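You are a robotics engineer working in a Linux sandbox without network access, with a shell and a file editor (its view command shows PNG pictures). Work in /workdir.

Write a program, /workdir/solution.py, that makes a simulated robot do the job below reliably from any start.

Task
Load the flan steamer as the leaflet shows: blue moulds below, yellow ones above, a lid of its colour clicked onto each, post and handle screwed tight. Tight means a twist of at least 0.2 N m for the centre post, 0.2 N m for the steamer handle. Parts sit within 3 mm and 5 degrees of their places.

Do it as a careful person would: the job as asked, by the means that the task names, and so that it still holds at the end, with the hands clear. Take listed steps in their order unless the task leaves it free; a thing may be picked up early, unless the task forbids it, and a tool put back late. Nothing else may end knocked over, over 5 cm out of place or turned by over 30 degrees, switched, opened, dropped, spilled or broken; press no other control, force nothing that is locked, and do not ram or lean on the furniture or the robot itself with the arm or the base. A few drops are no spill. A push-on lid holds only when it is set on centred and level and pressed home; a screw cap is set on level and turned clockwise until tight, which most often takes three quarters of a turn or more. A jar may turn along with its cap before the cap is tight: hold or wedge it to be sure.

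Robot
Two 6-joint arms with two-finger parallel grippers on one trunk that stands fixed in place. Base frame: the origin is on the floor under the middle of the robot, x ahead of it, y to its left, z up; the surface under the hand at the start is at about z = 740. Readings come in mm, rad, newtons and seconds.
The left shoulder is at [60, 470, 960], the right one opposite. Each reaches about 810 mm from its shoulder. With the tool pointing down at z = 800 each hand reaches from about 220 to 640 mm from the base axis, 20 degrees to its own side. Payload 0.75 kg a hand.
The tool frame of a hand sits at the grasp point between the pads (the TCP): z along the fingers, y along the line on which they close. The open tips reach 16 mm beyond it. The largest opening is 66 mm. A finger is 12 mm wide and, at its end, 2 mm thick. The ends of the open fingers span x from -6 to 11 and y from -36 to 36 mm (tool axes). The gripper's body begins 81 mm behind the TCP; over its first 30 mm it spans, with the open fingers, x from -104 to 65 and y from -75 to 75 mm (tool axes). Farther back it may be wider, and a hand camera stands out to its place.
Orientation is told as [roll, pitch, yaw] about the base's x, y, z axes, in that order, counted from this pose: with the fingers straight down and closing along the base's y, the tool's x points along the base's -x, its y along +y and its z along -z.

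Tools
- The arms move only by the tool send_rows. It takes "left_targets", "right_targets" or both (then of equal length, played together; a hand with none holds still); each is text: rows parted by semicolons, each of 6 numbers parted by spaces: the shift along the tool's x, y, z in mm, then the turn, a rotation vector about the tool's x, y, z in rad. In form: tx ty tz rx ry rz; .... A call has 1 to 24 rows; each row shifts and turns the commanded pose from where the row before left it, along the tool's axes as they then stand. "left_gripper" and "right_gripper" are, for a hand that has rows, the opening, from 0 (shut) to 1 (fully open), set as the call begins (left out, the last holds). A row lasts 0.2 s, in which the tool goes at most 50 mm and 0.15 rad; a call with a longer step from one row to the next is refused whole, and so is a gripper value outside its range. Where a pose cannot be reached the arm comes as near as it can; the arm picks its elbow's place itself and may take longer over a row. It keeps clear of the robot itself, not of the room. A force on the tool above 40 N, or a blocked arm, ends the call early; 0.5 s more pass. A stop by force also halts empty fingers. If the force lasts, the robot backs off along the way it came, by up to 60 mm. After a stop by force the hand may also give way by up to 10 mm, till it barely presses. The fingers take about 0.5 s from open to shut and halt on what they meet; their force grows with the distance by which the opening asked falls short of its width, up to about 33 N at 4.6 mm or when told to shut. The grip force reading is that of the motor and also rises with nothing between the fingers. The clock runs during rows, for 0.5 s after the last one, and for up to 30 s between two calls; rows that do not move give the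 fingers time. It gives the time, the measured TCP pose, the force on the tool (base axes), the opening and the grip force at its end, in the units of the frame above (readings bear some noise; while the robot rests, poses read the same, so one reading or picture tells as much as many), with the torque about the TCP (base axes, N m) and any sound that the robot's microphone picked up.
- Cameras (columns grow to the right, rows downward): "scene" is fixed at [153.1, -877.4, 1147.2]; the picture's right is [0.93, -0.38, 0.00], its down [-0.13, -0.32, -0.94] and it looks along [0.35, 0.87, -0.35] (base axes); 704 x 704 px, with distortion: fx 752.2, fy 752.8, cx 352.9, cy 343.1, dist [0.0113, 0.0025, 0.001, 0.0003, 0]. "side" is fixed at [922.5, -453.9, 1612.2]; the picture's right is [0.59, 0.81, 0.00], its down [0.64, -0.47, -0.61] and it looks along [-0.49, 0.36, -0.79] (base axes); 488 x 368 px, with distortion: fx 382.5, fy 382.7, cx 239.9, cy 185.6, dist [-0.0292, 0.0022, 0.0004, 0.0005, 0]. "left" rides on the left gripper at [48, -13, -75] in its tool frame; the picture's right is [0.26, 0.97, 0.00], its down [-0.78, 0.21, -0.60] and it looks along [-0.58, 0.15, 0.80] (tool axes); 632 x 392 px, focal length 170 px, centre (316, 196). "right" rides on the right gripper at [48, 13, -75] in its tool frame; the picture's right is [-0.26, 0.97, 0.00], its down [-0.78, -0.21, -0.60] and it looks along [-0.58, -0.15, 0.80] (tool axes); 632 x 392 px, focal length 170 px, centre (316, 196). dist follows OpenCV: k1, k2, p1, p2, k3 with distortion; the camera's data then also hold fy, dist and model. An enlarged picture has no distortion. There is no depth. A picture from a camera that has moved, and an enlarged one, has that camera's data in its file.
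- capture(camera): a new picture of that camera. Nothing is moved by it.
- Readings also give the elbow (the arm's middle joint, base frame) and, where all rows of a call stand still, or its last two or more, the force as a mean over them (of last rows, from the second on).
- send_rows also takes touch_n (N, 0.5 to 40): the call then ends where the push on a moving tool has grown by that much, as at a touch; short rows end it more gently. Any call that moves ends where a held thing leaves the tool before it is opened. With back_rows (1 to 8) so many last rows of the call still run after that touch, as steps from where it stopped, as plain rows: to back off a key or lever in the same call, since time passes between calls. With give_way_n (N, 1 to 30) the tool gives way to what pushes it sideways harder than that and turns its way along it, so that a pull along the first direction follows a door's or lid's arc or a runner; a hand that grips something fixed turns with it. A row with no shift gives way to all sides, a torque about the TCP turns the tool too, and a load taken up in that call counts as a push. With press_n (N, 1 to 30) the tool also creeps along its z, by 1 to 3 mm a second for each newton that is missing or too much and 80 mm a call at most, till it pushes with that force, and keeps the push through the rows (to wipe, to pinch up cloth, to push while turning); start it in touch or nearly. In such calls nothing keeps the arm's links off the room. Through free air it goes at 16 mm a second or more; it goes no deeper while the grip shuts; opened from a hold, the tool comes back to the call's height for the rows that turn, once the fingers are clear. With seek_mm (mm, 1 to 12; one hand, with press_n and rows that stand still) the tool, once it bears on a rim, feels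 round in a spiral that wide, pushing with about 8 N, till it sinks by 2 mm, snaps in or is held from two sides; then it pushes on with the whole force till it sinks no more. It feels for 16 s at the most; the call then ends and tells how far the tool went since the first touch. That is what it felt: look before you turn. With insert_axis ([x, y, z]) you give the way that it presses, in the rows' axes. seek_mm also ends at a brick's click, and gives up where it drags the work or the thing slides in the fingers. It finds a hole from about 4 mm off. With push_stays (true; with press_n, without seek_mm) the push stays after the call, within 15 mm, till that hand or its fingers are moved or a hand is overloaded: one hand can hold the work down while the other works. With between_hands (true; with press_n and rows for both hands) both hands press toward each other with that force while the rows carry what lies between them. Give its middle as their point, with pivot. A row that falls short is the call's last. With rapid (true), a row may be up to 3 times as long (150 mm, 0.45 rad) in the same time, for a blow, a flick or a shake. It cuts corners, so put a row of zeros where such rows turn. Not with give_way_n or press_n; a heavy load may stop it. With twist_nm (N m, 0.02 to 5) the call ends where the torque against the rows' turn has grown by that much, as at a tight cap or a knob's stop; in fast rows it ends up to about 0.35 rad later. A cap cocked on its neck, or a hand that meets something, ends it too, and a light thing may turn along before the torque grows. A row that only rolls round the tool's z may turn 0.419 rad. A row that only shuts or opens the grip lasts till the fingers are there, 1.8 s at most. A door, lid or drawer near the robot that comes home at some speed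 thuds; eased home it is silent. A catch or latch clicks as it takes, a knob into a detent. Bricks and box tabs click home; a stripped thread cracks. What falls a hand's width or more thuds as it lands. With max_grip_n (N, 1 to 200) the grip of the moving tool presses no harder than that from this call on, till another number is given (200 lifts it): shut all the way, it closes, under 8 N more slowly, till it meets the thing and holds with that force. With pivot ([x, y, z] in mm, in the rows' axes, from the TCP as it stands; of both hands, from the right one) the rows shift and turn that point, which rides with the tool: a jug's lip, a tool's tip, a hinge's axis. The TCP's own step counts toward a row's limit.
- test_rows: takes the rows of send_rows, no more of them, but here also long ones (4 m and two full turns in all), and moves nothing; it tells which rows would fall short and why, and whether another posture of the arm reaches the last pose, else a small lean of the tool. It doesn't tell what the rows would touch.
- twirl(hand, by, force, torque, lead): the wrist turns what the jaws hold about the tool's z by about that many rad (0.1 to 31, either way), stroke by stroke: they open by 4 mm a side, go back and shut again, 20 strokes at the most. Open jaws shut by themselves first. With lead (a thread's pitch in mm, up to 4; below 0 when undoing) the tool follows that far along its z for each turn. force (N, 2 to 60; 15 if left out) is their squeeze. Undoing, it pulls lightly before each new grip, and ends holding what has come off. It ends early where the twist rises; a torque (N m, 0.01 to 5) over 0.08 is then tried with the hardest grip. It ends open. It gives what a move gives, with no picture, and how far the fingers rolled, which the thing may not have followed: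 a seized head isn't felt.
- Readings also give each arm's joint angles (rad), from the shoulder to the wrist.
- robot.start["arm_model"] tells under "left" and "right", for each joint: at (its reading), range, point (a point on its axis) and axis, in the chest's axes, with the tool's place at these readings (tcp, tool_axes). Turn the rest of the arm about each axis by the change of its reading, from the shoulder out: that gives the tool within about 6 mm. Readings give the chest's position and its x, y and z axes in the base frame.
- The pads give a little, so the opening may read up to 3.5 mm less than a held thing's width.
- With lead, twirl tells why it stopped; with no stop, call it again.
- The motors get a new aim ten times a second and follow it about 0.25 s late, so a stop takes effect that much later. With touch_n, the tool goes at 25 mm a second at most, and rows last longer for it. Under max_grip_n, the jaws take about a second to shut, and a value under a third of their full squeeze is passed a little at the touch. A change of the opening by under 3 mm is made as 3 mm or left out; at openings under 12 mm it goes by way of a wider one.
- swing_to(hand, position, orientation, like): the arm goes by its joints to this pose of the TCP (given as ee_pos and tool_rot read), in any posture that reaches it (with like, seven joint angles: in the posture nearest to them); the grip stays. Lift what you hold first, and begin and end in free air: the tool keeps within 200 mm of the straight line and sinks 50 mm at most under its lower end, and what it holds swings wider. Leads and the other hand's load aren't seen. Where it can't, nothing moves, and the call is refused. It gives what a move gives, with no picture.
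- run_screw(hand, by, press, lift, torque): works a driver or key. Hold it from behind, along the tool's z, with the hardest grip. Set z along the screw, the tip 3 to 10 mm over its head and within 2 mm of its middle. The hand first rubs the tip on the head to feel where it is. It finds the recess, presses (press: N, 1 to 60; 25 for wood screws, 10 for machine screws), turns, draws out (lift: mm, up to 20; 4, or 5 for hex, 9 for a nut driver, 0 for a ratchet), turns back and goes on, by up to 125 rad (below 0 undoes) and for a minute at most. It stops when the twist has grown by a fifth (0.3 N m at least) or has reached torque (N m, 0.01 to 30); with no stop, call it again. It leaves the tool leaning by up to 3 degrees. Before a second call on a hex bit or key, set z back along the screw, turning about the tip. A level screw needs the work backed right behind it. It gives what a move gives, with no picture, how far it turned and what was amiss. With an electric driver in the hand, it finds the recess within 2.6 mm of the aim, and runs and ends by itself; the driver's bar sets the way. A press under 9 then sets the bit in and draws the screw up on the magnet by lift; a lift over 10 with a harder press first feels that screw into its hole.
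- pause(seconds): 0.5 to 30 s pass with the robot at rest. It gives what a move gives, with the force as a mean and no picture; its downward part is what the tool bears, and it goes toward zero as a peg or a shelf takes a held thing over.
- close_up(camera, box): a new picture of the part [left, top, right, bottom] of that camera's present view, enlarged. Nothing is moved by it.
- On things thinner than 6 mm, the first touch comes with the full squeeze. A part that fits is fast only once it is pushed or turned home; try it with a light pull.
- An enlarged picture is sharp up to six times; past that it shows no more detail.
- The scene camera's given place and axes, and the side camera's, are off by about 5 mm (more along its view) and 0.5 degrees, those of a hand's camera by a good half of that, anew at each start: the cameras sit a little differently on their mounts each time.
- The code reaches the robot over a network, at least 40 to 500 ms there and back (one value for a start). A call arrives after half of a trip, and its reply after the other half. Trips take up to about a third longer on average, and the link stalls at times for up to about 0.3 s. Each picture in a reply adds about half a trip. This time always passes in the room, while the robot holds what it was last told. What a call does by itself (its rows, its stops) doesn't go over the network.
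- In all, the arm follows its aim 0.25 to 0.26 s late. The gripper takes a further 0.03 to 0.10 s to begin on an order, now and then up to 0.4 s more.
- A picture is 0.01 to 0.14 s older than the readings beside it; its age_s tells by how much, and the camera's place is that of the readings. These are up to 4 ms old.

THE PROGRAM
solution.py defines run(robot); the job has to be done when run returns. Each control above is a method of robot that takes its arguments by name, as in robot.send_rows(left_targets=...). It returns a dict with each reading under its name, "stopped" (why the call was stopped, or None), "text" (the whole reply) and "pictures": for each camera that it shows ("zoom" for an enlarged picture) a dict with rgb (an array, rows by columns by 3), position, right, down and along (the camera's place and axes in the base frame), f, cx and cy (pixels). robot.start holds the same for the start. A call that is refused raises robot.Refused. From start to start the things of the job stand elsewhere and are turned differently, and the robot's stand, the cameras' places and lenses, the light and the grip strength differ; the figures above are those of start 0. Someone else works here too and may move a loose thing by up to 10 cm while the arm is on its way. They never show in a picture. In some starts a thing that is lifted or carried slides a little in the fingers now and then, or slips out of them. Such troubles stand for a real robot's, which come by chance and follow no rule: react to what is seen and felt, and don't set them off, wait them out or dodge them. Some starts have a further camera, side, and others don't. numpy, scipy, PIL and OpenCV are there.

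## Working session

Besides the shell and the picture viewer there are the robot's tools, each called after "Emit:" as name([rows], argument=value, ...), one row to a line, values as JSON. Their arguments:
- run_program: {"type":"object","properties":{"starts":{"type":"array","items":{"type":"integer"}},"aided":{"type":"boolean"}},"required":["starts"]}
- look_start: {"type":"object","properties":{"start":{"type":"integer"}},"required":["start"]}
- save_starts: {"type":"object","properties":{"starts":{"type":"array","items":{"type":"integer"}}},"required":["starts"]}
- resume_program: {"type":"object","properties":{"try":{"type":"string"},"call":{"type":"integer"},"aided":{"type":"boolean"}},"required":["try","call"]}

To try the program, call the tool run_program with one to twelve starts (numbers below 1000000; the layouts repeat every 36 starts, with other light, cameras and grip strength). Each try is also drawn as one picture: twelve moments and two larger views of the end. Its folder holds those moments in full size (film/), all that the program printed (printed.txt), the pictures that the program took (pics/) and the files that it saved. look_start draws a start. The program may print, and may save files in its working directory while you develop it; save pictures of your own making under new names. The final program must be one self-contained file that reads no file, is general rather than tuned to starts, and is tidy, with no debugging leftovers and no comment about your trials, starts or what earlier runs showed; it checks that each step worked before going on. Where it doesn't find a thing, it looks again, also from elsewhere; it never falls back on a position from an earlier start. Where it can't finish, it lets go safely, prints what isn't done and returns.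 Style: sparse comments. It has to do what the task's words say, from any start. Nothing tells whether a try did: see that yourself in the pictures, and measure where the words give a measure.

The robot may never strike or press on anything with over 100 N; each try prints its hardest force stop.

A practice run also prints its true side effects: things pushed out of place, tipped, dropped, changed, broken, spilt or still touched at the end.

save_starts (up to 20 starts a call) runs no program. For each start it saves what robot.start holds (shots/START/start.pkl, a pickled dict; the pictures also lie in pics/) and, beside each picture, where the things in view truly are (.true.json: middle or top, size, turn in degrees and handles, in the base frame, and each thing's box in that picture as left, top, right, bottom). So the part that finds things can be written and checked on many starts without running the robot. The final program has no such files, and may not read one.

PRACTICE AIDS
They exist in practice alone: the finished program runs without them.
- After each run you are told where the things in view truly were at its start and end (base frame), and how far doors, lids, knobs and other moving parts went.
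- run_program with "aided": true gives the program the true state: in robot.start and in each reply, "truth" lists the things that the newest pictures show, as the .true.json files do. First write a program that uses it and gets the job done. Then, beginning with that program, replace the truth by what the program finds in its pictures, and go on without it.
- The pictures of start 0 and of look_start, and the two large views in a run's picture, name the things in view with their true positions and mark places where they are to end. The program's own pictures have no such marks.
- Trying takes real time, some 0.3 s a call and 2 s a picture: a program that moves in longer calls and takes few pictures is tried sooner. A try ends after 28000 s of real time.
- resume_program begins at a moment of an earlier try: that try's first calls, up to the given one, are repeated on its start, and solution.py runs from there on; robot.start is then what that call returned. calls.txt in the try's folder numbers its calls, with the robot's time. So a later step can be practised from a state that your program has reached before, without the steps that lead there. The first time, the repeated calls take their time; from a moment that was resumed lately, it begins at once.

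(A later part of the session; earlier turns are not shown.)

```bash
cd /workdir/dev; cat p2_arm.py
```

```text
# ---------------------------------------------------------------- the arms

TIP = np.array([3.5, 0.0, 16.0])
FULL_WIDTH, WRIST, REACH = 66.0, 200.0, 590.0
JOINTS = [0, 1, 3, 4, 5, 6]
STIFFNESS = np.array([43, 250, 227, 10, 37, 10]) * 1e3
DOWN = np.diag([-1.0, 1.0, -1.0])


class Trouble(Exception):
    """A step went wrong and has to be taken again."""


class Stopped(Trouble):
    """The robot ended a move by itself."""


def tool_axes(azimuth, tilt):
    """Fingers down, then tilted outward about the line on which they close."""
    return rot([0, 0, azimuth]) @ rot([0, -tilt, 0]) @ DOWN


def azimuth_of(hand):
    return np.arctan2(-hand[0, 1], hand[1, 1])


def finger(side, width, heights=(0, 45, 62)):
    return TIP + [(x, side * (width / 2 + y), -h) for h in heights for x in (-4.8 - 0.34 * h, 4.8 + 0.21 * h)
                  for y in (0.09 * h, 2.4 + 0.4 * h)]


def blinds(width):
    """The parts of the hand that its camera sees, as convex clouds."""
    root = ((17, -32), (24, -38), (28, -47), (28, -70), (-26, -70), (-22, -45))
    return [*(finger(side, width) for side in (1, -1)), block((-32, -76, -68), (20, 76, -68), 200),
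            *(np.array([(x, side * (width / 2 + y), z) for x, z in root for y in (8, 27)]) for side in (1, -1))]


def block(low, high, step=16):
    axes = [np.linspace(a, b, int(np.ceil((b - a) / step)) + 1) for a, b in zip(low, high)]
    return np.array(np.meshgrid(*axes)).reshape(3, -1).T


HAND_BODY = np.r_[block((-32, -76, -102), (28, 76, -68)), block((28, -25, -92), (65, 25, -62)),
                  block((-110, -25, -138), (-32, 25, -88), 26), block((-33, -36, -230), (33, 36, -102), 33)]


def hand_cloud(width):
    heights = np.arange(0, 80, 8)
    return np.r_[HAND_BODY, finger(1, width, heights), finger(-1, width, heights)]


def blend(A, B, part):
    return nudged(A, part * difference(B, A))


class Arm:
    """One arm. `hand` is its true pose, from the joint readings and their offsets as learnt from pictures."""

    def __init__(self, robot, name):
        self.robot, self.name, self.side = robot, name, 1 if name == "left" else -1
        start, model = robot.start, robot.start["arm_model"][name]
        chest = frame(start["chest position"], orthonormal(np.transpose(start["chest axes"])))
        self.home, self.limits = np.array(model["at"])[JOINTS], np.array(model["range"])[JOINTS]
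        self.points = apply(chest, model["point"])[JOINTS]
        self.axes = np.array(model["axis"])[JOINTS] @ chest[:3, :3].T
        self.axes /= np.linalg.norm(self.axes, axis=1)[:, None]
        self.tool = chest @ frame(model["tcp"], orthonormal(np.transpose(model["tool_axes"])))
        self.shoulder = self.points[1]
        self.offsets, self.variance = np.zeros(6), np.diag(np.array([5, 12, 12, 50, 50, 40]) ** 2 * 1e-6)
        self.extra_lag, self.origin = np.zeros((2, 6)), np.zeros(3)
        self.load, self.snapped = None, False
        self.take(start)
        self.aim = self.q.copy()
        s = self.side
        self.mount = frame((48.1, -12.85 * s, -75), orthonormal(
            [[0.2562 * s, -0.7758, -0.5767], [0.9666, 0.2057 * s, 0.1527 * s], [0, -0.5966, 0.8025]]))

    def take(self, reply):
        self.reply = reply
        self.q = np.array(reply[self.name + "_joint angles"])[JOINTS]
        self.width = reply[self.name + "_width"]
        self.snapped |= any(sound in str(reply.get("heard")) for sound in ("snap", "click"))
        record(self, reply)  #D
        return reply

    @property
    def hand(self):
        return self.fk(self.q + self.offsets)

    def chain(self, q):
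        T, axes, points = np.eye(4), [], []
        for axis, point, angle in zip(self.axes, self.points, q - self.home):
            axes.append(T[:3, :3] @ axis)
            points.append(apply(T, point))
            R = rot(axis * angle)
            T = T @ frame(point - R @ point, R)
        return T @ self.tool, np.array(axes), np.array(points)

    def fk(self, q):
        return self.chain(q)[0]

    def jacobian(self, q, point):
        _, axes, points = self.chain(q)
        return np.r_[np.cross(axes, point - points).T, axes.T]

    def ik(self, goal, q):
        """Joint readings at which the hand truly has this pose, or None."""
        q = q + self.offsets
        for _ in range(30):
            pose = self.fk(q)
            step = np.linalg.lstsq(self.jacobian(q, pose[:3, 3]), difference(goal, pose), rcond=None)[0]
            q = q + step / max(1, np.abs(step).max() / 0.3)
            if np.abs(step).max() < 1e-4:
                return q - self.offsets
        return None

    def allows(self, q, margin):
        """Whether the joints keep this share of their margins from the limits and from a straight or twisted wrist."""
        room = np.ptp(self.limits, axis=1) / 2 - margin * np.array([0.14, 0.025, 0.14, 0.14, 0.14, 0.14])
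        return (q is not None and q[4] > 0.15 + 0.15 * margin and abs(q[3]) < 1.8 - 0.5 * margin
                and (np.abs(q - self.limits.mean(1)) < room).all())

    def stretch(self, goal):
        return np.linalg.norm(goal[:3, 3] - WRIST * goal[:3, 2] - self.shoulder)

    def posture(self, goal):
        bearing = self.bearing(goal[:3, 3] - WRIST * goal[:3, 2])
        guess = np.array([-self.side * bearing, 0.5, 1.3, 0, 1.2, self.side * wrap(azimuth_of(goal) - bearing)])
        return self.ik(goal, guess)

    def reaches(self, goal, extra=0):
        """With a load in hand, less is kept in reserve than for a plan."""
        return (self.stretch(goal) <= min(REACH + extra + 9 * bool(self.load), REACH + 11)
                and self.allows(self.posture(goal), 0.6 if self.load else 1))

    def forearm(self, hand):
        """Points under the forearm, taken as level."""
        wrist = hand[:3, 3] - WRIST * hand[:3, 2]
        return np.array([wrist - polar(back, self.bearing(wrist), 45) for back in range(0, 200, 30)])

    def shift(self, by):
        self.points, self.shoulder, self.origin = self.points + by, self.shoulder + by, self.origin + by
        self.tool = frame(by) @ self.tool

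    def bearing(self, point):
        return np.arctan2(point[1] - self.shoulder[1], point[0] - self.shoulder[0])

    def calibrate(self, fit, height):
        """Learns the joints' offsets from a thing known to stand level at this height; gives the change of pose."""
        before, pose = self.hand, fit.pose
        H = self.jacobian(self.q + self.offsets, pose[:3, 3])[2:5]
        noise = np.linalg.inv(fit.information + fit.prior)[2:5, 2:5] * 4 + np.diag([2.0, 0.006, 0.006]) ** 2
        error = np.array([height - pose[2, 3], pose[1, 2], -pose[0, 2]])
        gain = self.variance @ H.T @ np.linalg.inv(H @ self.variance @ H.T + noise)
        self.offsets = self.offsets + gain @ error
        self.variance = (np.eye(6) - gain @ H) @ self.variance + np.diag([0, 0.3, 0.3, 0.6, 0.6, 0.3]) ** 2 * 1e-6
        return self.hand @ inv(before)

    def find_mount(self, picture):
        """Corrects the camera's place on the hand by the outlines of the fingertips; tells if they were seen."""
        view, lines = View(picture, self.mount), []
        for side in (1, -1):
            corner = finger(side, self.width, (0, 34))
            for a, b, n in ((7, 3, 30), (2, 0, 12), (0, 4, 30)):
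                along = np.linspace(0.1, 0.9, n)[:, None] * (corner[b] - corner[a])
                lines.append(np.c_[corner[a] + along, np.tile(side * (corner[a] - corner[b]), (n, 1))])
        points, tangents = np.hsplit(np.concatenate(lines), 2)
        normals = (view.project(points + 1e-3 * tangents) - view.project(points))[:, ::-1] * [1, -1]
        normals /= np.linalg.norm(normals, axis=1)[:, None]
        shifts, scale = block([-14] * 3, [14] * 3, 1.4), view.scale(TIP)
        uv = view.project((points[::3] + shifts[:, None]).reshape(-1, 3)).reshape(len(shifts), -1, 2)
        outside, inside = (cv2.remap(view.look[..., 2], (uv + s * scale * normals[::3]).astype(np.float32), None,
                                     cv2.INTER_LINEAR, borderMode=cv2.BORDER_REPLICATE) for s in (1.4, -1.4))
        eye, prior = self.mount[:3, 3], np.diag(1 / np.array([6, 6, 6, 0.008, 0.008, 0.008]) ** 2)
        change = np.r_[shifts[np.minimum(outside - inside, 0.6).sum(1).argmax()], 0, 0, 0]
        for reach in (2.5, 1.5, 1, 1, 1):
            reach, moved = int(np.ceil(reach * scale)), apply(nudged(frame(eye), change), points - eye)
            offsets = view.match(view.project(moved), normals, np.tile(UP, (len(points), 1)), reach)
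            weight = np.nan_to_num(2 / (1 + (2 * offsets / reach) ** 2) ** 2)
            J = view.jacobian(moved, normals, eye + change[:3])
            change += np.linalg.solve(J.T * weight @ J + prior, J.T @ np.nan_to_num(weight * offsets) - prior @ change)
        seen = np.mean(np.abs(offsets) < 0.4 * scale) > 0.65
        log("mount", self.name, change * [1, 1, 1, 57, 57, 57], np.mean(np.abs(offsets) < 0.4 * scale))  #D
        if seen:
            self.mount = frame(eye) @ inv(nudged(frame(eye), change)) @ self.mount
        return seen

    def view(self, points=None):
        """A picture of the hand's camera, enlarged to show the given points."""
        camera, zoom = self.hand @ self.mount, 1
        lens = self.robot.start["pictures"][self.name]
        size = np.array(lens["rgb"].shape[1::-1])
        if points is not None:
            local = apply(inv(camera), points)
            uv = np.clip(local[:, :2] / np.maximum(local[:, 2:], 3) * lens["f"] + [lens["cx"], lens["cy"]], 0, size)
            zoom = min((size / (np.ptp(uv, axis=0) + 10)).min(), 5.5)
        if zoom > 1.2:
            half = size / zoom / 2
            middle = np.clip((uv.min(0) + uv.max(0)) / 2, half, size - half)
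            box = [int(round(v)) for v in (*(middle - half), *(middle + half))]
            picture = self.robot.close_up(camera=self.name, box=box)["pictures"]["zoom"]
        else:
            picture = self.robot.capture(camera=self.name)["pictures"][self.name]
        return View(picture, camera, [apply(self.hand, cloud) for cloud in blinds(self.width)])

    def lag(self, q, rising):
        """How far each joint's command lies from the joint, as friction and weight hold it back."""
        lever = apart(self.chain(q)[2][4], self.shoulder)
        up, down = [4.5, -0.016 * lever, -2, 2.5, 3, 5], [-4.5, -0.07 * lever, -19, -2.5, -3, -5]
        return np.where(rising, up, down) * 1e-3 + np.where(rising, self.extra_lag[1], self.extra_lag[0])

    def sync(self, q=None):
        """Sets the commanded pose outright, which rows then count from."""
        q = self.q if q is None else q
        aim = q + (self.lag(q, True) + self.lag(q, False)) / 2
        pose = frame(-self.origin) @ self.fk(aim)
        R = pose[:3, :3] @ DOWN
        angles = [np.arctan2(R[2, 1], R[2, 2]), -np.arcsin(R[2, 0]), np.arctan2(R[1, 0], R[0, 0])]
        reply = self.robot.swing_to(hand=self.name, position=pose[:3, 3].tolist(),
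                                    orientation=[float(a) for a in angles], like=np.insert(q, 2, 0).tolist())
        self.aim = aim
        self.take(reply)

    def untwist(self):
        """Takes an arm that has got into a bad posture up into free air and swings it into an easy one."""
        for _ in range(int(max(TABLE + 300 - self.hand[2, 3], 0) / 40)):
            rows = "%.2f %.2f %.2f 0 0 0" % tuple(40 * UP @ self.hand[:3, :3])
            self.take(self.robot.send_rows(**{self.name + "_targets": rows}))
        bearing = self.bearing(self.hand[:3, 3])
        self.sync(self.posture(frame(self.shoulder + polar(400, bearing, 80), tool_axes(bearing, 0))))

    def send(self, rows, width=None, **options):
        if width is not None:
            options[self.name + "_gripper"] = float(np.clip(width / FULL_WIDTH, 0, 1))
        options[self.name + "_targets"] = "; ".join(" ".join(f"{v:.5f}" for v in row) for row in rows)
        reply = self.take(self.robot.send_rows(**options))
        if reply["stopped"]:
            self.aim = self.q.copy()
        if self.load and self.width < 0.6 * self.load.kind.width:
            raise Trouble(f"the {self.load.kind.name} slipped out of the fingers")
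        if reply["stopped"] and "torque" not in str(reply["stopped"]):
            raise Stopped(f"the {self.name} hand was {reply['stopped']}")
        if "out of reach" in reply["text"]:
            raise Stopped(f"the {self.name} hand fell short")
        return reply

    def play(self, rows, width, **options):
        """Sends any number of rows; tells whether all were run."""
        return not any(self.send(rows[k:k + 24], width, **options)["stopped"] for k in range(0, len(rows), 24))

    def grip(self, width, rows=1, **options):
        return self.send(np.zeros((rows, 6)), width, **options)

    def path(self, goals, pace):
        """Joint readings along straight lines through the goals, one for each row, or None."""
        path, pose = [self.q], self.hand
        for goal in goals:
            step = difference(goal, pose)
            n = int(np.ceil(max(np.linalg.norm(step[:3]) / pace, np.linalg.norm(step[3:]) / 0.14, 1)))
            parts = [*np.arange(n + 1) / n]
            while len(parts) > 1:
                q = self.ik(blend(pose, goal, parts[1]), path[-1])
                if q is not None and np.abs(q - path[-1]).max() > 0.25 and parts[1] - parts[0] > 0.1 / n:
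                    parts.insert(1, (parts[0] + parts[1]) / 2)
                elif self.allows(q, 0.1):
                    path, parts = [*path, q], parts[1:]
                else:
                    return None
            pose = goal
        return path[1:]

    def move(self, *goals, pace=40.0, focus=TIP, width=None, free=True, **options):
        """Moves through the goals, placing the point `focus` of the hand as exactly as the joints allow."""
        path = self.path(goals, pace)
        if path is None:
            raise Trouble(f"the {self.name} hand can't reach {goals[-1][:3, 3].round()}")
        # The wrist's joints stick and slip, so small turns are left out and the others make up for them.
        idle = np.abs(np.array(path) - self.q).max(0) < [0, 0, 0, 0.01, 0.01, 0.015]
        for q in path:
            J = self.jacobian(q + self.offsets, apply(self.fk(q + self.offsets), focus))[:3]
            q[:3] += np.linalg.solve(J[:, :3], J @ (idle * (q - self.q)))
            q[idle] = self.q[idle]
        at, first, rows, rising, moved = self.q.copy(), self.q, [], np.zeros(6, bool), np.zeros(6)
        for q in path:
            going = np.abs(q - at) > 0.0009
            moved = np.where(going & (rising != (q > at)), 0, moved) + going * np.abs(q - at)
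            rising, at = np.where(going, q > at, rising), np.where(going, q, at)
            aim = np.where(going, q + self.lag(q, rising), self.aim)
            rows += self.rows(self.fk(self.aim), self.fk(aim))
            self.aim = aim
        if self.play(rows + [np.zeros(6)], width, **options) and free:
            miss = np.clip(at - self.q, -0.012, 0.012) * np.where(moved > 0.012, 0.35, 0.1 * (moved > 0))
            self.extra_lag += miss * np.where([~rising, rising], 1, 0.25)
        log("  move", self.name[0], len(rows), apply(self.hand, focus) - apply(goals[-1], focus), "dq", ((self.q - at) * 1e3).round(), "by", ((at - first) * 1e3).round(), "F", self.reply[self.name + "_wrist_force"], level=2)  #D

    def roll(self, angle, width=None, pace=0.41, **options):
        """Turns the last joint alone; clockwise from above for a hand that points down."""
        n = int(abs(angle) / pace) + 1
        self.aim = self.aim - [0, 0, 0, 0, 0, self.side * angle]
        self.play([[0, 0, 0, 0, 0, angle / n]] * n + [np.zeros(6)], width, **options)

    def push(self, force, focus=TIP, rows=3):
        """Bears on what the point `focus` of the hand touches with this force, by the joints' own springiness."""
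        torque = force @ self.jacobian(self.q + self.offsets, apply(self.hand, focus))[:3]
        rising, falling = self.lag(self.q, True), self.lag(self.q, False)
        share = 0.5 + 0.5 * np.tanh(torque / STIFFNESS / 0.02)
        aim = self.q + share * rising + (1 - share) * falling + torque / STIFFNESS
        rows, self.aim = self.rows(self.fk(self.aim), self.fk(aim), rows), aim
        return self.send(rows)

    @staticmethod
    def rows(A, B, least=1):
        step = difference(B, A)
        n = max(int(max(np.linalg.norm(step[:3]) / 49.5, np.linalg.norm(step[3:]) / 0.148)) + 1, least)
        return [(step.reshape(2, 3) @ blend(A, B, k / n)[:3, :3]).ravel() / n for k in range(n)]
```

```bash
cd /workdir/dev; cat p3_task.py
```

```text
# ---------------------------------------------------------------- the things on the table

class Kind:
    """A sort of part: where it is pinched, its width there, the opening for it, and how deep its seat takes it."""

    def __init__(self, name, shape, count, pinch=0.0, pad=TIP, width=0.0, gape=0.0, engage=0.0):
        self.name, self.shape, self.count = name, shape, count
        self.pinch, self.pad, self.width, self.gape, self.engage = pinch, np.array(pad), width, gape, engage


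PAN_KIND, STAND_KIND = Kind("pan", PAN, 1), Kind("stand", STAND, 0)
RACK_KIND = Kind("rack", RACK, 2, 14, (2.5, 0, 8), 21, 38, STUD)
MOULD_KINDS = {c: Kind(c + " mould", MOULDS[c], 3, 40, (2.5, 0, 4), 55, 66, 6.5) for c in MOULDS}
LID_KINDS = {c: Kind(c + " lid", LIDS[c], 3, 21.5, (2.5, 0, 8.5), 15, 38, 4.7) for c in LIDS}
POST_KIND = Kind("post", POST, 1, 60, (0, 0, 6), 28, 48, 7)
HANDLE_KIND = Kind("handle", HANDLE, 1, 63, (0, 0, 6), 34, 54, 7)
SCREWS = (POST_KIND, HANDLE_KIND)
STAND_TOP, PEG_SPACING, THREAD, LID_REST, LID_HOME = TABLE + 14, 81.0, 4.0, 40.3, 39.0
ARM_SPAN, PLAY = 755.0, 1.8

# What gives each kind away in a wide picture: a hue, as a ring or disc at some height.
SIGNS = [("grey", (0, 80), 4, [RACK_KIND]),
         ("yellow", (0, 30), 22, [MOULD_KINDS["yellow"], LID_KINDS["yellow"]]),
         ("blue", (0, 30), 20, [MOULD_KINDS["blue"], LID_KINDS["blue"]]),
         ("dark", (0, 18), 78, [HANDLE_KIND]), ("grey", (0, 16), 50, [POST_KIND])]
KINDS = list(dict.fromkeys(kind for *_, kinds in SIGNS for kind in kinds))


class Thing:
    """`floor`: the height at which it is known to stand level; `base`: the part that bears it, at the point `home`."""

    def __init__(self, kind, pose, floor=None):
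        self.kind, self.shape, self.pose, self.floor = kind, kind.shape, pose, floor
        self.base, self.home, self.held = None, None, None
        self.aligned_with, self.trims, self.turned, self.tight = 0, 0, 0.0, False

    @property
    def at(self):
        return self.pose[:3, 3]

    def level(self):
        return self.pose if self.floor is None else upright([*self.at[:2], self.floor], yaw_of(self.pose))

    def cloud(self, margin=0.0, pose=None):
        points = self.shape.outline
        spread = np.sign(points - [0, 0, self.shape.height / 2]) * UP + points * [1, 1, 0] / np.hypot(
            points[:, :1], points[:, 1:2])
        return apply(self.pose if pose is None else pose, points + margin * spread)

    def pillars(self):
        """Upright columns (x, y, radius, top) that enclose the thing."""
        lean = lean_of(self.pose)
        if lean > 6 * DEG:
            points = self.cloud()
            return np.c_[points[:, :2], np.full(len(points), 7), points[:, 2]]
        circles = self.shape.circles[self.shape.circles[:, 2] > 3.95]
        centres = apply(self.pose, circles[:, [0, 1, 3]])
        columns = np.c_[centres[:, :2], np.maximum(circles[:, 2], 8), centres[:, 2] + circles[:, 2] * np.sin(lean)]
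        if self.kind is PAN_KIND:
            columns = np.r_[columns, [[*apply(self.pose, (x, y, 0))[:2], 20, TABLE + 24]
                                      for x in (-15, 15) for y in (-98, 98)]]
        return columns


def pillars(things, floor=TABLE):
    return np.concatenate([[[0, 0, 1e4, floor]], *(t.pillars() for t in things)])


def headroom(points, columns, margin):
    """How far the points could sink before they meet a column that is within the margin of them."""
    aside = np.hypot(points[:, :1] - columns[:, 0], points[:, 1:2] - columns[:, 1]) - columns[:, 2]
    return np.where(aside < margin, points[:, 2:] - columns[:, 3], np.inf).min()


def swung(A, B, turn, part):
    """The hand's axes on the way from A to B, turning about the vertical by `turn` in all."""
    return rot(UP * turn * part) @ blend(A, frame(R=rot(-UP * turn)) @ B, part)[:3, :3]


def at_depths(view, pose, rises):
    """The pose shifted along the line of sight, by these heights."""
    ray = view.pose[:3, 3] - pose[:3, 3]
    return [frame(ray / ray[2] * rise) @ pose for rise in rises]


class Bench:
    """What is known of the things on the table, and the looking and travelling between them."""

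    def __init__(self, robot):
        self.robot = robot
        self.left, self.right = self.arms = Arm(robot, "left"), Arm(robot, "right")
        self.things, self.lost, self.parked, self.lookouts = [], {}, [], {}

    def all(self, kind):
        return [t for t in self.things if t.kind is kind]

    def loose(self, kind):
        return [t for t in self.all(kind) if t.base is None]

    def missing(self, kind):
        return len(self.all(kind)) < kind.count

    @property
    def pan(self):
        return self.all(PAN_KIND)[0]

    def nearest_arm(self, point):
        return min(self.arms, key=lambda arm: apart(arm.shoulder, point))

    def family(self, root):
        return [root] + [member for t in self.things if t.base is root for member in self.family(t)]

    def around(self, point, *but, within=330):
        return [t for t in self.things if t not in but and apart(t.at, point) < within]

    def forget(self, thing):
        self.things.remove(thing)
        fall = max(headroom(thing.cloud(), pillars(self.things), -6), 0)
        self.lost[thing.kind] = apply(thing.pose, thing.shape.height / 2 * UP) - fall * UP

    # ---- travelling

    def travel(self, arm, goal, width=None, **options):
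        """Takes the hand to the goal, over all that stands or might have been put in between."""
        for other in self.arms:
            if other is not arm and other not in self.parked:
                self.park(other)
        self.parked = [other for other in self.parked if other is not arm]
        self.cross(arm, goal, width, **options)

    def park(self, arm):
        self.cross(arm, frame((300, 540 * arm.side, TABLE + 270), tool_axes(0.3 * arm.side, 0)), FULL_WIDTH)
        self.parked.append(arm)

    def cross(self, arm, goal, width, **options):
        start, load = arm.hand, arm.load
        cloud = hand_cloud(max(arm.width, width or 0))
        cloud = np.r_[cloud, load.cloud(0, load.held)] if load else cloud
        columns = pillars([t for t in self.things if t is not load], TABLE + MOULD_HEIGHT - 2)
        for course in self.courses(arm, goal):
            poses = [raised(pose, -pose[2, 3]) for pose in course]
            need = np.array([12 - headroom(np.r_[apply(pose, cloud), arm.forearm(pose)], columns, 18 if load else 28)
                             for pose in poses])
            if not load:
                need = np.maximum(need + 10, min(TABLE + 90, max(start[2, 3], goal[2, 3])))
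            need = np.array([need[max(k - 2, 0):k + 3].max() for k in range(0, len(poses), 3)])
            need[[0, -1]] = np.maximum(need[[0, -1]], [start[2, 3], goal[2, 3]])
            need = np.minimum(np.maximum.accumulate(need), np.maximum.accumulate(need[::-1])[::-1])
            way = np.cumsum([0] + [apart(a[:3, 3], b[:3, 3]) for a, b in zip(poses[::3], poses[3::3])])
            need = (need - np.abs(way[:, None] - way)).max(1)
            for least in (0, TABLE + 130, TABLE + 220):
                heights = np.maximum(need, least)
                stops = [raised(pose, height) for pose, height in zip(poses[::3], heights)]
                stops = stops[int(heights[0] < start[2, 3] + 2):len(stops) - int(heights[-1] < goal[2, 3] + 2)] + [goal]
                if arm.path(stops, 48):
                    return arm.move(*stops, pace=48, width=width, **options)
        raise Trouble(f"the {arm.name} hand has no way to {goal[:3, 3].round()}")

    @staticmethod
    def courses(arm, goal):
        """Ways to the goal as seen from above, with three poses to a row: straight, then by the joints."""
        start, end = arm.hand, arm.posture(goal)
        corners = [start[:2, 3], goal[:2, 3]]
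        if apart(*corners) > 130:  # keep in front of the leaflet
            corners[1:1] = [(600, y) for x, y in corners if x > 610]
        corners = np.array(corners)
        marks = np.r_[0, np.cumsum(np.linalg.norm(np.diff(corners, axis=0), axis=1) + 1e-6)]
        pace, short = (32 if arm.load else 44), wrap(azimuth_of(goal) - azimuth_of(start))
        pitch = np.linalg.norm(rotvec(swung(start, goal, short, 0).T @ rot(-UP * short) @ goal[:3, :3]))
        for turn in (short, short - np.sign(short) * 2 * np.pi, None)[:2 + (end is not None)]:
            angle = np.abs(end - arm.q).max() if turn is None else np.hypot(turn, pitch)
            parts = np.linspace(0, 1, 3 * int(max(marks[-1] / pace, angle / 0.135) + 1) + 1)
            yield [frame([*(np.interp(part * marks[-1], marks, c) for c in corners.T), 0],
                         arm.fk(arm.q + part * (end - arm.q) + arm.offsets)[:3, :3] if turn is None
                         else swung(start, goal, turn, part)) for part in parts]

    def look_from(self, arm, point, height, swing=0.0):
        """Brings the point on the table into the free part of the hand camera's view; tells if that was possible."""
        for tilt in np.array([12, 25, 0, 38, 50]) * DEG:
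            R = tool_axes(arm.bearing(point) + swing, tilt)
            ray = R @ [-0.17, 0, 1]
            goal = frame([*point[:2], TABLE] + ray * height / ray[2] - R @ arm.mount[:3, 3], R)
            if arm.reaches(goal):
                self.travel(arm, goal, FULL_WIDTH)
                return True
        return False

    # ---- looking

    def fit(self, view, thing, guess, **options):
        others = [(t.shape, t.pose) for t in self.around(guess[:3, 3], thing, within=190)]
        return Fit(view, guess, alone(thing.shape), others, **options)

    def sight(self, arm, thing, search, learn=True):
        """Looks where exactly a loose thing stands; one that has gone is forgotten."""
        level, screw = thing.floor is not None, thing.kind in SCREWS
        spread = (6, 5, 0.1, 0.1) if not level else (6, 2, 0.005, 0.05) if screw else (6, 4, 0.015, 0.05)
        view = arm.view(thing.cloud(search + 4, thing.level()))
        fit = best_of((self.fit(view, thing, guess, spread=spread, search=span,
                                search_yaw=0.1 * (thing.kind is RACK_KIND and span > 10))
                       for guess in at_depths(view, thing.level(), (0,) if screw else (0, 6, -6, 12))
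                       for span in sorted({search, min(search, 9) if screw else search})), 0.6 if screw else 0.8)
        show("sight " + thing.kind.name, fit)  #D
        faint = thing.kind is POST_KIND and apart(fit.pose[:3, 3], thing.at) < 15
        if not fit.good(0.35 if faint else 0.5 if screw else 0.6) or fit.share < 0.85 and fit.mismatch() > 0.4:
            self.forget(thing)
            raise Trouble(f"the {thing.kind.name} is not where it was")
        thing.pose = arm.calibrate(fit, thing.floor) @ fit.pose if learn and level and not screw else fit.pose

    def fit_group(self, view, root, guess, spread, search=0.0, search_yaw=0.0):
        """Fits a part of the steamer with all that it bears."""
        members = self.family(root)
        others = [(t.shape, t.pose) for t in self.around(root.at, *members, within=260)]
        return Fit(view, guess, [(t.shape, inv(root.pose) @ t.pose) for t in members], others, spread, search, search_yaw)

    def fit_family(self, view, root, search):
        """A loose rack may have tipped on its hub."""
        rack = root.kind is RACK_KIND
        fit = lambda guess: self.fit_group(view, root, guess, (5, 4, 0.03, 0.04 if rack else 0.001), search, 0.07 * rack)
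        best = best_of(map(fit, [root.pose] * (search < 5) + at_depths(view, root.level(), (0, -5, 5))), 0.78)
        if rack and best.share < 0.6:
            tipped = [nudged(root.level(), np.r_[0, 0, 0, polar(4 * DEG, a * DEG)]) for a in range(0, 360, 60)]
            best = best_of(chain([best], map(fit, tipped)), 0.78)
        show("family " + root.kind.name, best)  #D
        return best

    def sight_family(self, arm, view, root, search, learn=False):
        fit, before = self.fit_family(view, root, search), root.pose
        if fit.good(0.4, 40):
            self.carry_along(root, fit.pose)
            if root.kind is RACK_KIND and sum(self.settle(view, t) for t in self.things if t.base is root) > 0.4:
                fit = self.fit_group(view, root, root.pose, (3, 3, 0.02, 0.03), 1)
                show("settled", fit)  #D
        if fit.good(0.5, 40):
            return self.carry_along(root, arm.calibrate(fit, root.floor) @ fit.pose if learn else fit.pose)
        self.carry_along(root, before)
        if search > 5:
            self.lookouts.pop(arm, None)
            raise Trouble("the steamer is not where it was")

    def settle(self, view, thing):
        """Follows a mould or a screw within its play on the rack; tells how far it had moved."""
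        fit, rack = self.fit_group(view, thing, thing.pose, (0.8, 0.4, 0.005, 0.001), 2.5), thing.base
        if not fit.good(0.45, 40):
            return 0
        play = (apply(inv(rack.pose), fit.pose[:3, 3]) - thing.home) * [1, 1, 0]
        shift = apply(rack.pose, thing.home + play / max(np.linalg.norm(play) / PLAY, 1)) - thing.at
        log("   settle", thing.kind.name, play, shift, fit.share, fit.count)  #D
        for member in self.family(thing):
            member.pose = frame(shift) @ member.pose
        return np.linalg.norm(shift)

    def carry_along(self, root, pose):
        members, change, shift = self.family(root), pose @ inv(root.pose), frame(pose[:3, 3] - root.at)
        for t in self.family(self.pan):
            t.pose = (change if t in members else shift) @ t.pose

    def sight_load(self, arm, view):
        """Looks how the load sits in the fingers; tells whether it was seen."""
        thing = arm.load
        thing.pose = arm.hand @ thing.held
        fit = self.fit(view, thing, thing.pose, spread=(1.5, 1.2, 0.012, 0.03), search=2)
        if not fit.good(0.75):
            slid = best_of((self.fit(view, thing, raised(thing.pose, -drop), spread=(3, 3, 0.08, 0.08), search=5,
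                                     search_yaw=0.5 * (thing.kind is RACK_KIND)) for drop in (0, 4, -5, 8, -10)), 0.85)
            fit = slid if slid.share > fit.share + 0.12 else fit
        show("held " + thing.kind.name, fit)  #D
        log("   slid", difference(inv(arm.hand) @ fit.pose, thing.held) * [1, 1, 1, 57, 57, 57], "w", arm.width)  #D
        if fit.good(0.53):
            thing.pose, thing.held = fit.pose, inv(arm.hand) @ fit.pose
        return fit.good(0.53)

    # ---- searching

    def survey(self):
        for arm in self.arms:
            arm.find_mount(self.robot.start["pictures"][arm.name])
            arm.sync()
        self.sweep([(550, 130, 320), (400, 250, 330), (370, 500, 320), (600, 520, 320), (450, -90, 340),
                    (370, -270, 320), (580, -330, 320)], KINDS)

    def sweep(self, spots, kinds, tipped=False):
        """Looks at these spots (x, y, height, swing) and then all over the table, until the kinds are complete."""
        grid = [(x, y, 300, swing) for swing in (0, 0.7) for y in (570, 340, 100, -120, -340) for x in (350, 640)]
        for k, (x, y, *manner) in enumerate(spots + grid):
            if not any(self.missing(kind) for kind in kinds):
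                return
            arm = self.nearest_arm((x, y))
            self.tune(arm)
            if self.look_from(arm, (x, y), *manner):
                self.scan(arm, kinds, tipped, thorough=tipped or k >= len(spots))

    def search(self, kind):
        x, y = self.lost.get(kind, (450, 0))[:2]
        spots = [(x, y, 260, 0), (x, y, 260, 0.9), (x, y, 260, -0.9), (x, y, 400, 0)]
        self.sweep(spots, [kind, HANDLE_KIND] if kind is POST_KIND else [kind], True)

    def scan(self, arm, wanted, tipped, thorough):
        """Takes a closer look at all that might be one of the missing things."""
        wide = arm.view()
        for hue, radii, height, kinds in SIGNS:
            tried, misses = [], 0
            while misses < 2 + thorough and any(k in wanted and self.missing(k) for k in kinds):
                if kinds == [POST_KIND] and (self.post_by_stand(arm) or not thorough):
                    break
                wide.pose = arm.hand @ arm.mount
                known = [t.cloud(7) for t in self.things if hue not in LIDS or t.kind in kinds]
                seeds = [seed for seed in wide.blobs(hue, radii, TABLE + height, known)
                         if apart(seed, self.nearest_arm(seed).shoulder) < ARM_SPAN + 45 * (kinds[0] in SCREWS)
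                         and apart(seed, wide.pose[:3, 3]) < 330 + 150 * thorough]
                for spot in [self.lost[k] for k in kinds if k in self.lost and self.missing(k)]:
                    seeds = sorted(seeds + [spot] * int(wide.sees(spot[None])[0]), key=lambda s: apart(s, spot) > 130)
                seeds = [seed for seed in seeds if all(apart(seed, other) > 25 for other in tried)]
                if not seeds:
                    break
                tried.append(seeds[0])
                misses += not self.examine(arm, seeds[0], kinds, tipped)

    def review(self, arm):
        """Looks whether a mould or a lid has come to lie near the hand since the table was last seen."""
        wide, point, count = arm.view(), arm.hand[:3, 3], len(self.things)
        for hue, radii, height, kinds in SIGNS[1:3]:
            for seed in wide.blobs(hue, radii, TABLE + height, [t.cloud(15) for t in self.things])[:3]:
                if apart(seed, point) < 170 and apart(seed, self.nearest_arm(seed).shoulder) < ARM_SPAN:
                    self.examine(arm, seed, kinds, False)
        if len(self.things) > count:
            raise Trouble(f"a {self.things[-1].kind.name} has been moved")

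    def tune(self, arm):
        """Finds the pan, which tells how the hand really stands and ties the two arms' measures together."""
        middle = (450, 80) if self.missing(PAN_KIND) else self.pan.at
        for swing, height in ((0, 330), (0.5, 300), (-0.5, 400), (0, 440)):
            if arm in self.lookouts:
                return
            if self.look_from(arm, middle, height, swing):
                for seed in arm.view().blobs("red", (86, 100), TABLE + 20, [])[:2]:
                    if self.find_pan(arm, seed):
                        break
        if arm not in self.lookouts:
            raise Trouble("the pan can't be found")

    def find_pan(self, arm, seed):
        view, at = arm.view(seed + block((-135, -135, 0), (135, 135, 0), 90)), seed
        others = [] if self.missing(PAN_KIND) else [(t.shape, t.pose) for t in self.family(self.pan)[1:]]
        for lean in (0.08, 0.03):
            shift = frame((at - self.pan.at) * [1, 1, 0]) if others else None
            fit = max((Fit(view, guess, alone(PAN), [(shape, shift @ pose) for shape, pose in others],
                           (15, 250 * lean, lean, 0.001), 400 * lean)
                       for guess in at_depths(view, upright([*at[:2], TABLE]), np.arange(-2, 3) * 100 * lean)),
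                      key=lambda f: f.share)
            show("pan", fit)  #D
            if not fit.good(0.55, 80 if others else 200):
                return False
            at = (arm.calibrate(fit, TABLE) @ fit.pose)[:3, 3]
            view.pose = arm.hand @ arm.mount
        if self.missing(PAN_KIND):
            self.things.append(Thing(PAN_KIND, upright(at), TABLE))
            self.pan.pose = upright(at, self.heading(view))
        elif apart(at, self.pan.at) < 25 and not others:
            log("shift", self.pan.at - at)  #D
            arm.shift((self.pan.at - at) * [1, 1, 0])
        else:
            self.carry_along(self.pan, upright(at, yaw_of(self.pan.pose)))
            self.carry_along(self.pan, upright(at, self.heading(view)))
        self.lookouts[arm] = arm.hand
        return True

    def heading(self, view):
        """The direction square to the pan's ears."""
        points = np.array([self.pan.at + polar(r, a * DEG, 22) for r in (104, 107, 110) for a in range(360)])
        outside = np.isinf(view.cast(view.project(points), [(t.shape, t.pose) for t in self.family(self.pan)])[0])
        red = (view.sample(view.tinted("red") - 0.5, points) * outside).reshape(6, 180).mean(0)
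        score = sum(np.roll(red, k) * np.cos(k * np.pi / 30) for k in range(-24, 25))
        before, peak, after = np.roll(score, 1 - score.argmax())[:3]
        return wrap((score.argmax() - 90 + (after - before) / (4 * peak - 2 * before - 2 * after + 1e-9)) * DEG, np.pi)

    def examine(self, arm, seed, kinds, tipped):
        reach = max(max(k.shape.radius, k.shape.height / 2) for k in kinds) + 38
        view = arm.view(seed + block((-reach, -reach, -15), (reach, reach, 25), 300))
        found = [self.recognise(view, Thing(kind, np.eye(4)), seed, tipped) for kind in kinds]
        score, fit, thing = max(found, key=lambda item: item[0])
        show("found %s %.2f" % (thing.kind.name, score), fit)  #D
        if score < (0.48 if thing.kind in SCREWS else 0.58):
            return False
        learn = thing.floor is not None and thing.kind not in SCREWS
        thing.pose = arm.calibrate(fit, thing.floor) @ fit.pose if learn else fit.pose
        self.things = [t for t in self.things if t not in self.loose(thing.kind) or apart(t.at, thing.at) > 35] + [thing]
        return True

    def recognise(self, view, thing, seed, tipped):
        """How well the thing explains what is seen toward the seed: standing, else in any pose of rest."""
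        kind, eye = thing.kind, view.pose[:3, 3]
        ray = (seed - eye) / (seed[2] - eye[2])
        rate = lambda fit: (fit.share - fit.mismatch() / 2) * min(1, fit.count / 70)
        turn = 60 * DEG * (kind is RACK_KIND)
        floor = STAND_TOP if kind in SCREWS and self.over_stand(seed) else TABLE
        middle = seed + ray * (floor + 0.75 * thing.shape.height - seed[2]) * (kind in SCREWS)
        fit = self.fit(view, thing, upright([*middle[:2], floor]), search=32, search_yaw=turn,
                       spread=(8, 3, 0.01, 0.1) if kind in SCREWS else (8, 5, 0.025, 0.1))
        score, thing.floor = rate(fit), floor
        if not tipped or score > 0.72 - 0.15 * (kind in SCREWS) and lean_of(fit.pose) < 2 * DEG and abs(fit.pose[2, 3] - thing.floor) < 4:
            return score, fit, thing
        columns, centre = pillars(self.around(seed, within=260)), thing.shape.height / 2 * UP
        heights, fits = np.arange(TABLE, TABLE + 210, 4.0), []
        for lean in np.array((0, 12, 24) if turn else (0, 20, 40, 62, 86, 115, 145, 180)) * DEG:
            for direction in np.linspace(0, 2 * np.pi, max(int(18 * np.sin(lean)), 1), endpoint=False):
                R = rot(polar(lean, direction)) @ rot(UP * yaw_of(fit.pose))
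                poses = [frame(seed + ray * (z - seed[2]) - R @ centre, R) for z in heights]
                free = np.array([headroom(thing.cloud(0, pose), columns, -6) > -2 for pose in poses])
                fits += [self.fit(view, thing, poses[k + 1], spread=(8, 8, 0.2, 0.2), search=15)
                         for k in np.flatnonzero(free[1:] & ~free[:-1])[:3]]
        fits = [self.fit(view, thing, f.pose, spread=(8, 8, 0.2, 0.2), search=6, search_yaw=turn)
                for f in sorted(fits, key=rate)[-6:]]
        for other in fits:
            propped = headroom(thing.cloud(0, other.pose), columns[1:], 10) < 15
            at_rest = np.abs(lean_of(other.pose) / DEG - [0, 83, 146, 180]).min() < 9
            if (propped or at_rest) and rate(other) - other.mismatch() / 2 > score + 0.05 * (thing.floor is not None):
                score, fit, thing.floor = rate(other) - other.mismatch() / 2, other, None
        return score, fit, thing

    def over_stand(self, point):
        return all(apart(point, apply(stand.pose, (PEG_SPACING / 2, 0, 0))) < 75 for stand in self.all(STAND_KIND))

    def post_by_stand(self, arm):
        """The post stands on the other peg of the wooden stand that bears the handle."""
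        for handle in self.loose(HANDLE_KIND):
            if handle.floor != STAND_TOP or POST_KIND in self.lost and self.all(STAND_KIND):
                continue
            view = arm.view(handle.at + block((-120, -120, 0), (120, 120, 70), 300))
            angles, board = np.arange(0, 360, 2) * DEG, block((10, -20, 0), (100, 20, 0), 5)
            pine = view.tinted("pine") - 0.3
            scores = [view.sample(pine, apply(upright(handle.level()[:3, 3], a), board)).mean() for a in angles]
            stand = upright(handle.level()[:3, 3] * [1, 1, 0] + TABLE * UP, angles[np.argmax(scores)])
            post = Thing(POST_KIND, upright(apply(stand, (PEG_SPACING, 0, STAND_TOP - TABLE))), STAND_TOP)
            fit = self.fit(view, post, post.pose, spread=(5, 2, 0.005, 0.1), search=12)
            show("post by stand %.2f" % max(scores), fit)  #D
            if max(scores) > 0.1:
                post.pose = fit.pose if fit.good(0.45) else post.pose
                self.things = [t for t in self.things if t.kind is not STAND_KIND] + [post, Thing(STAND_KIND, stand)]
                return True
        return False
```

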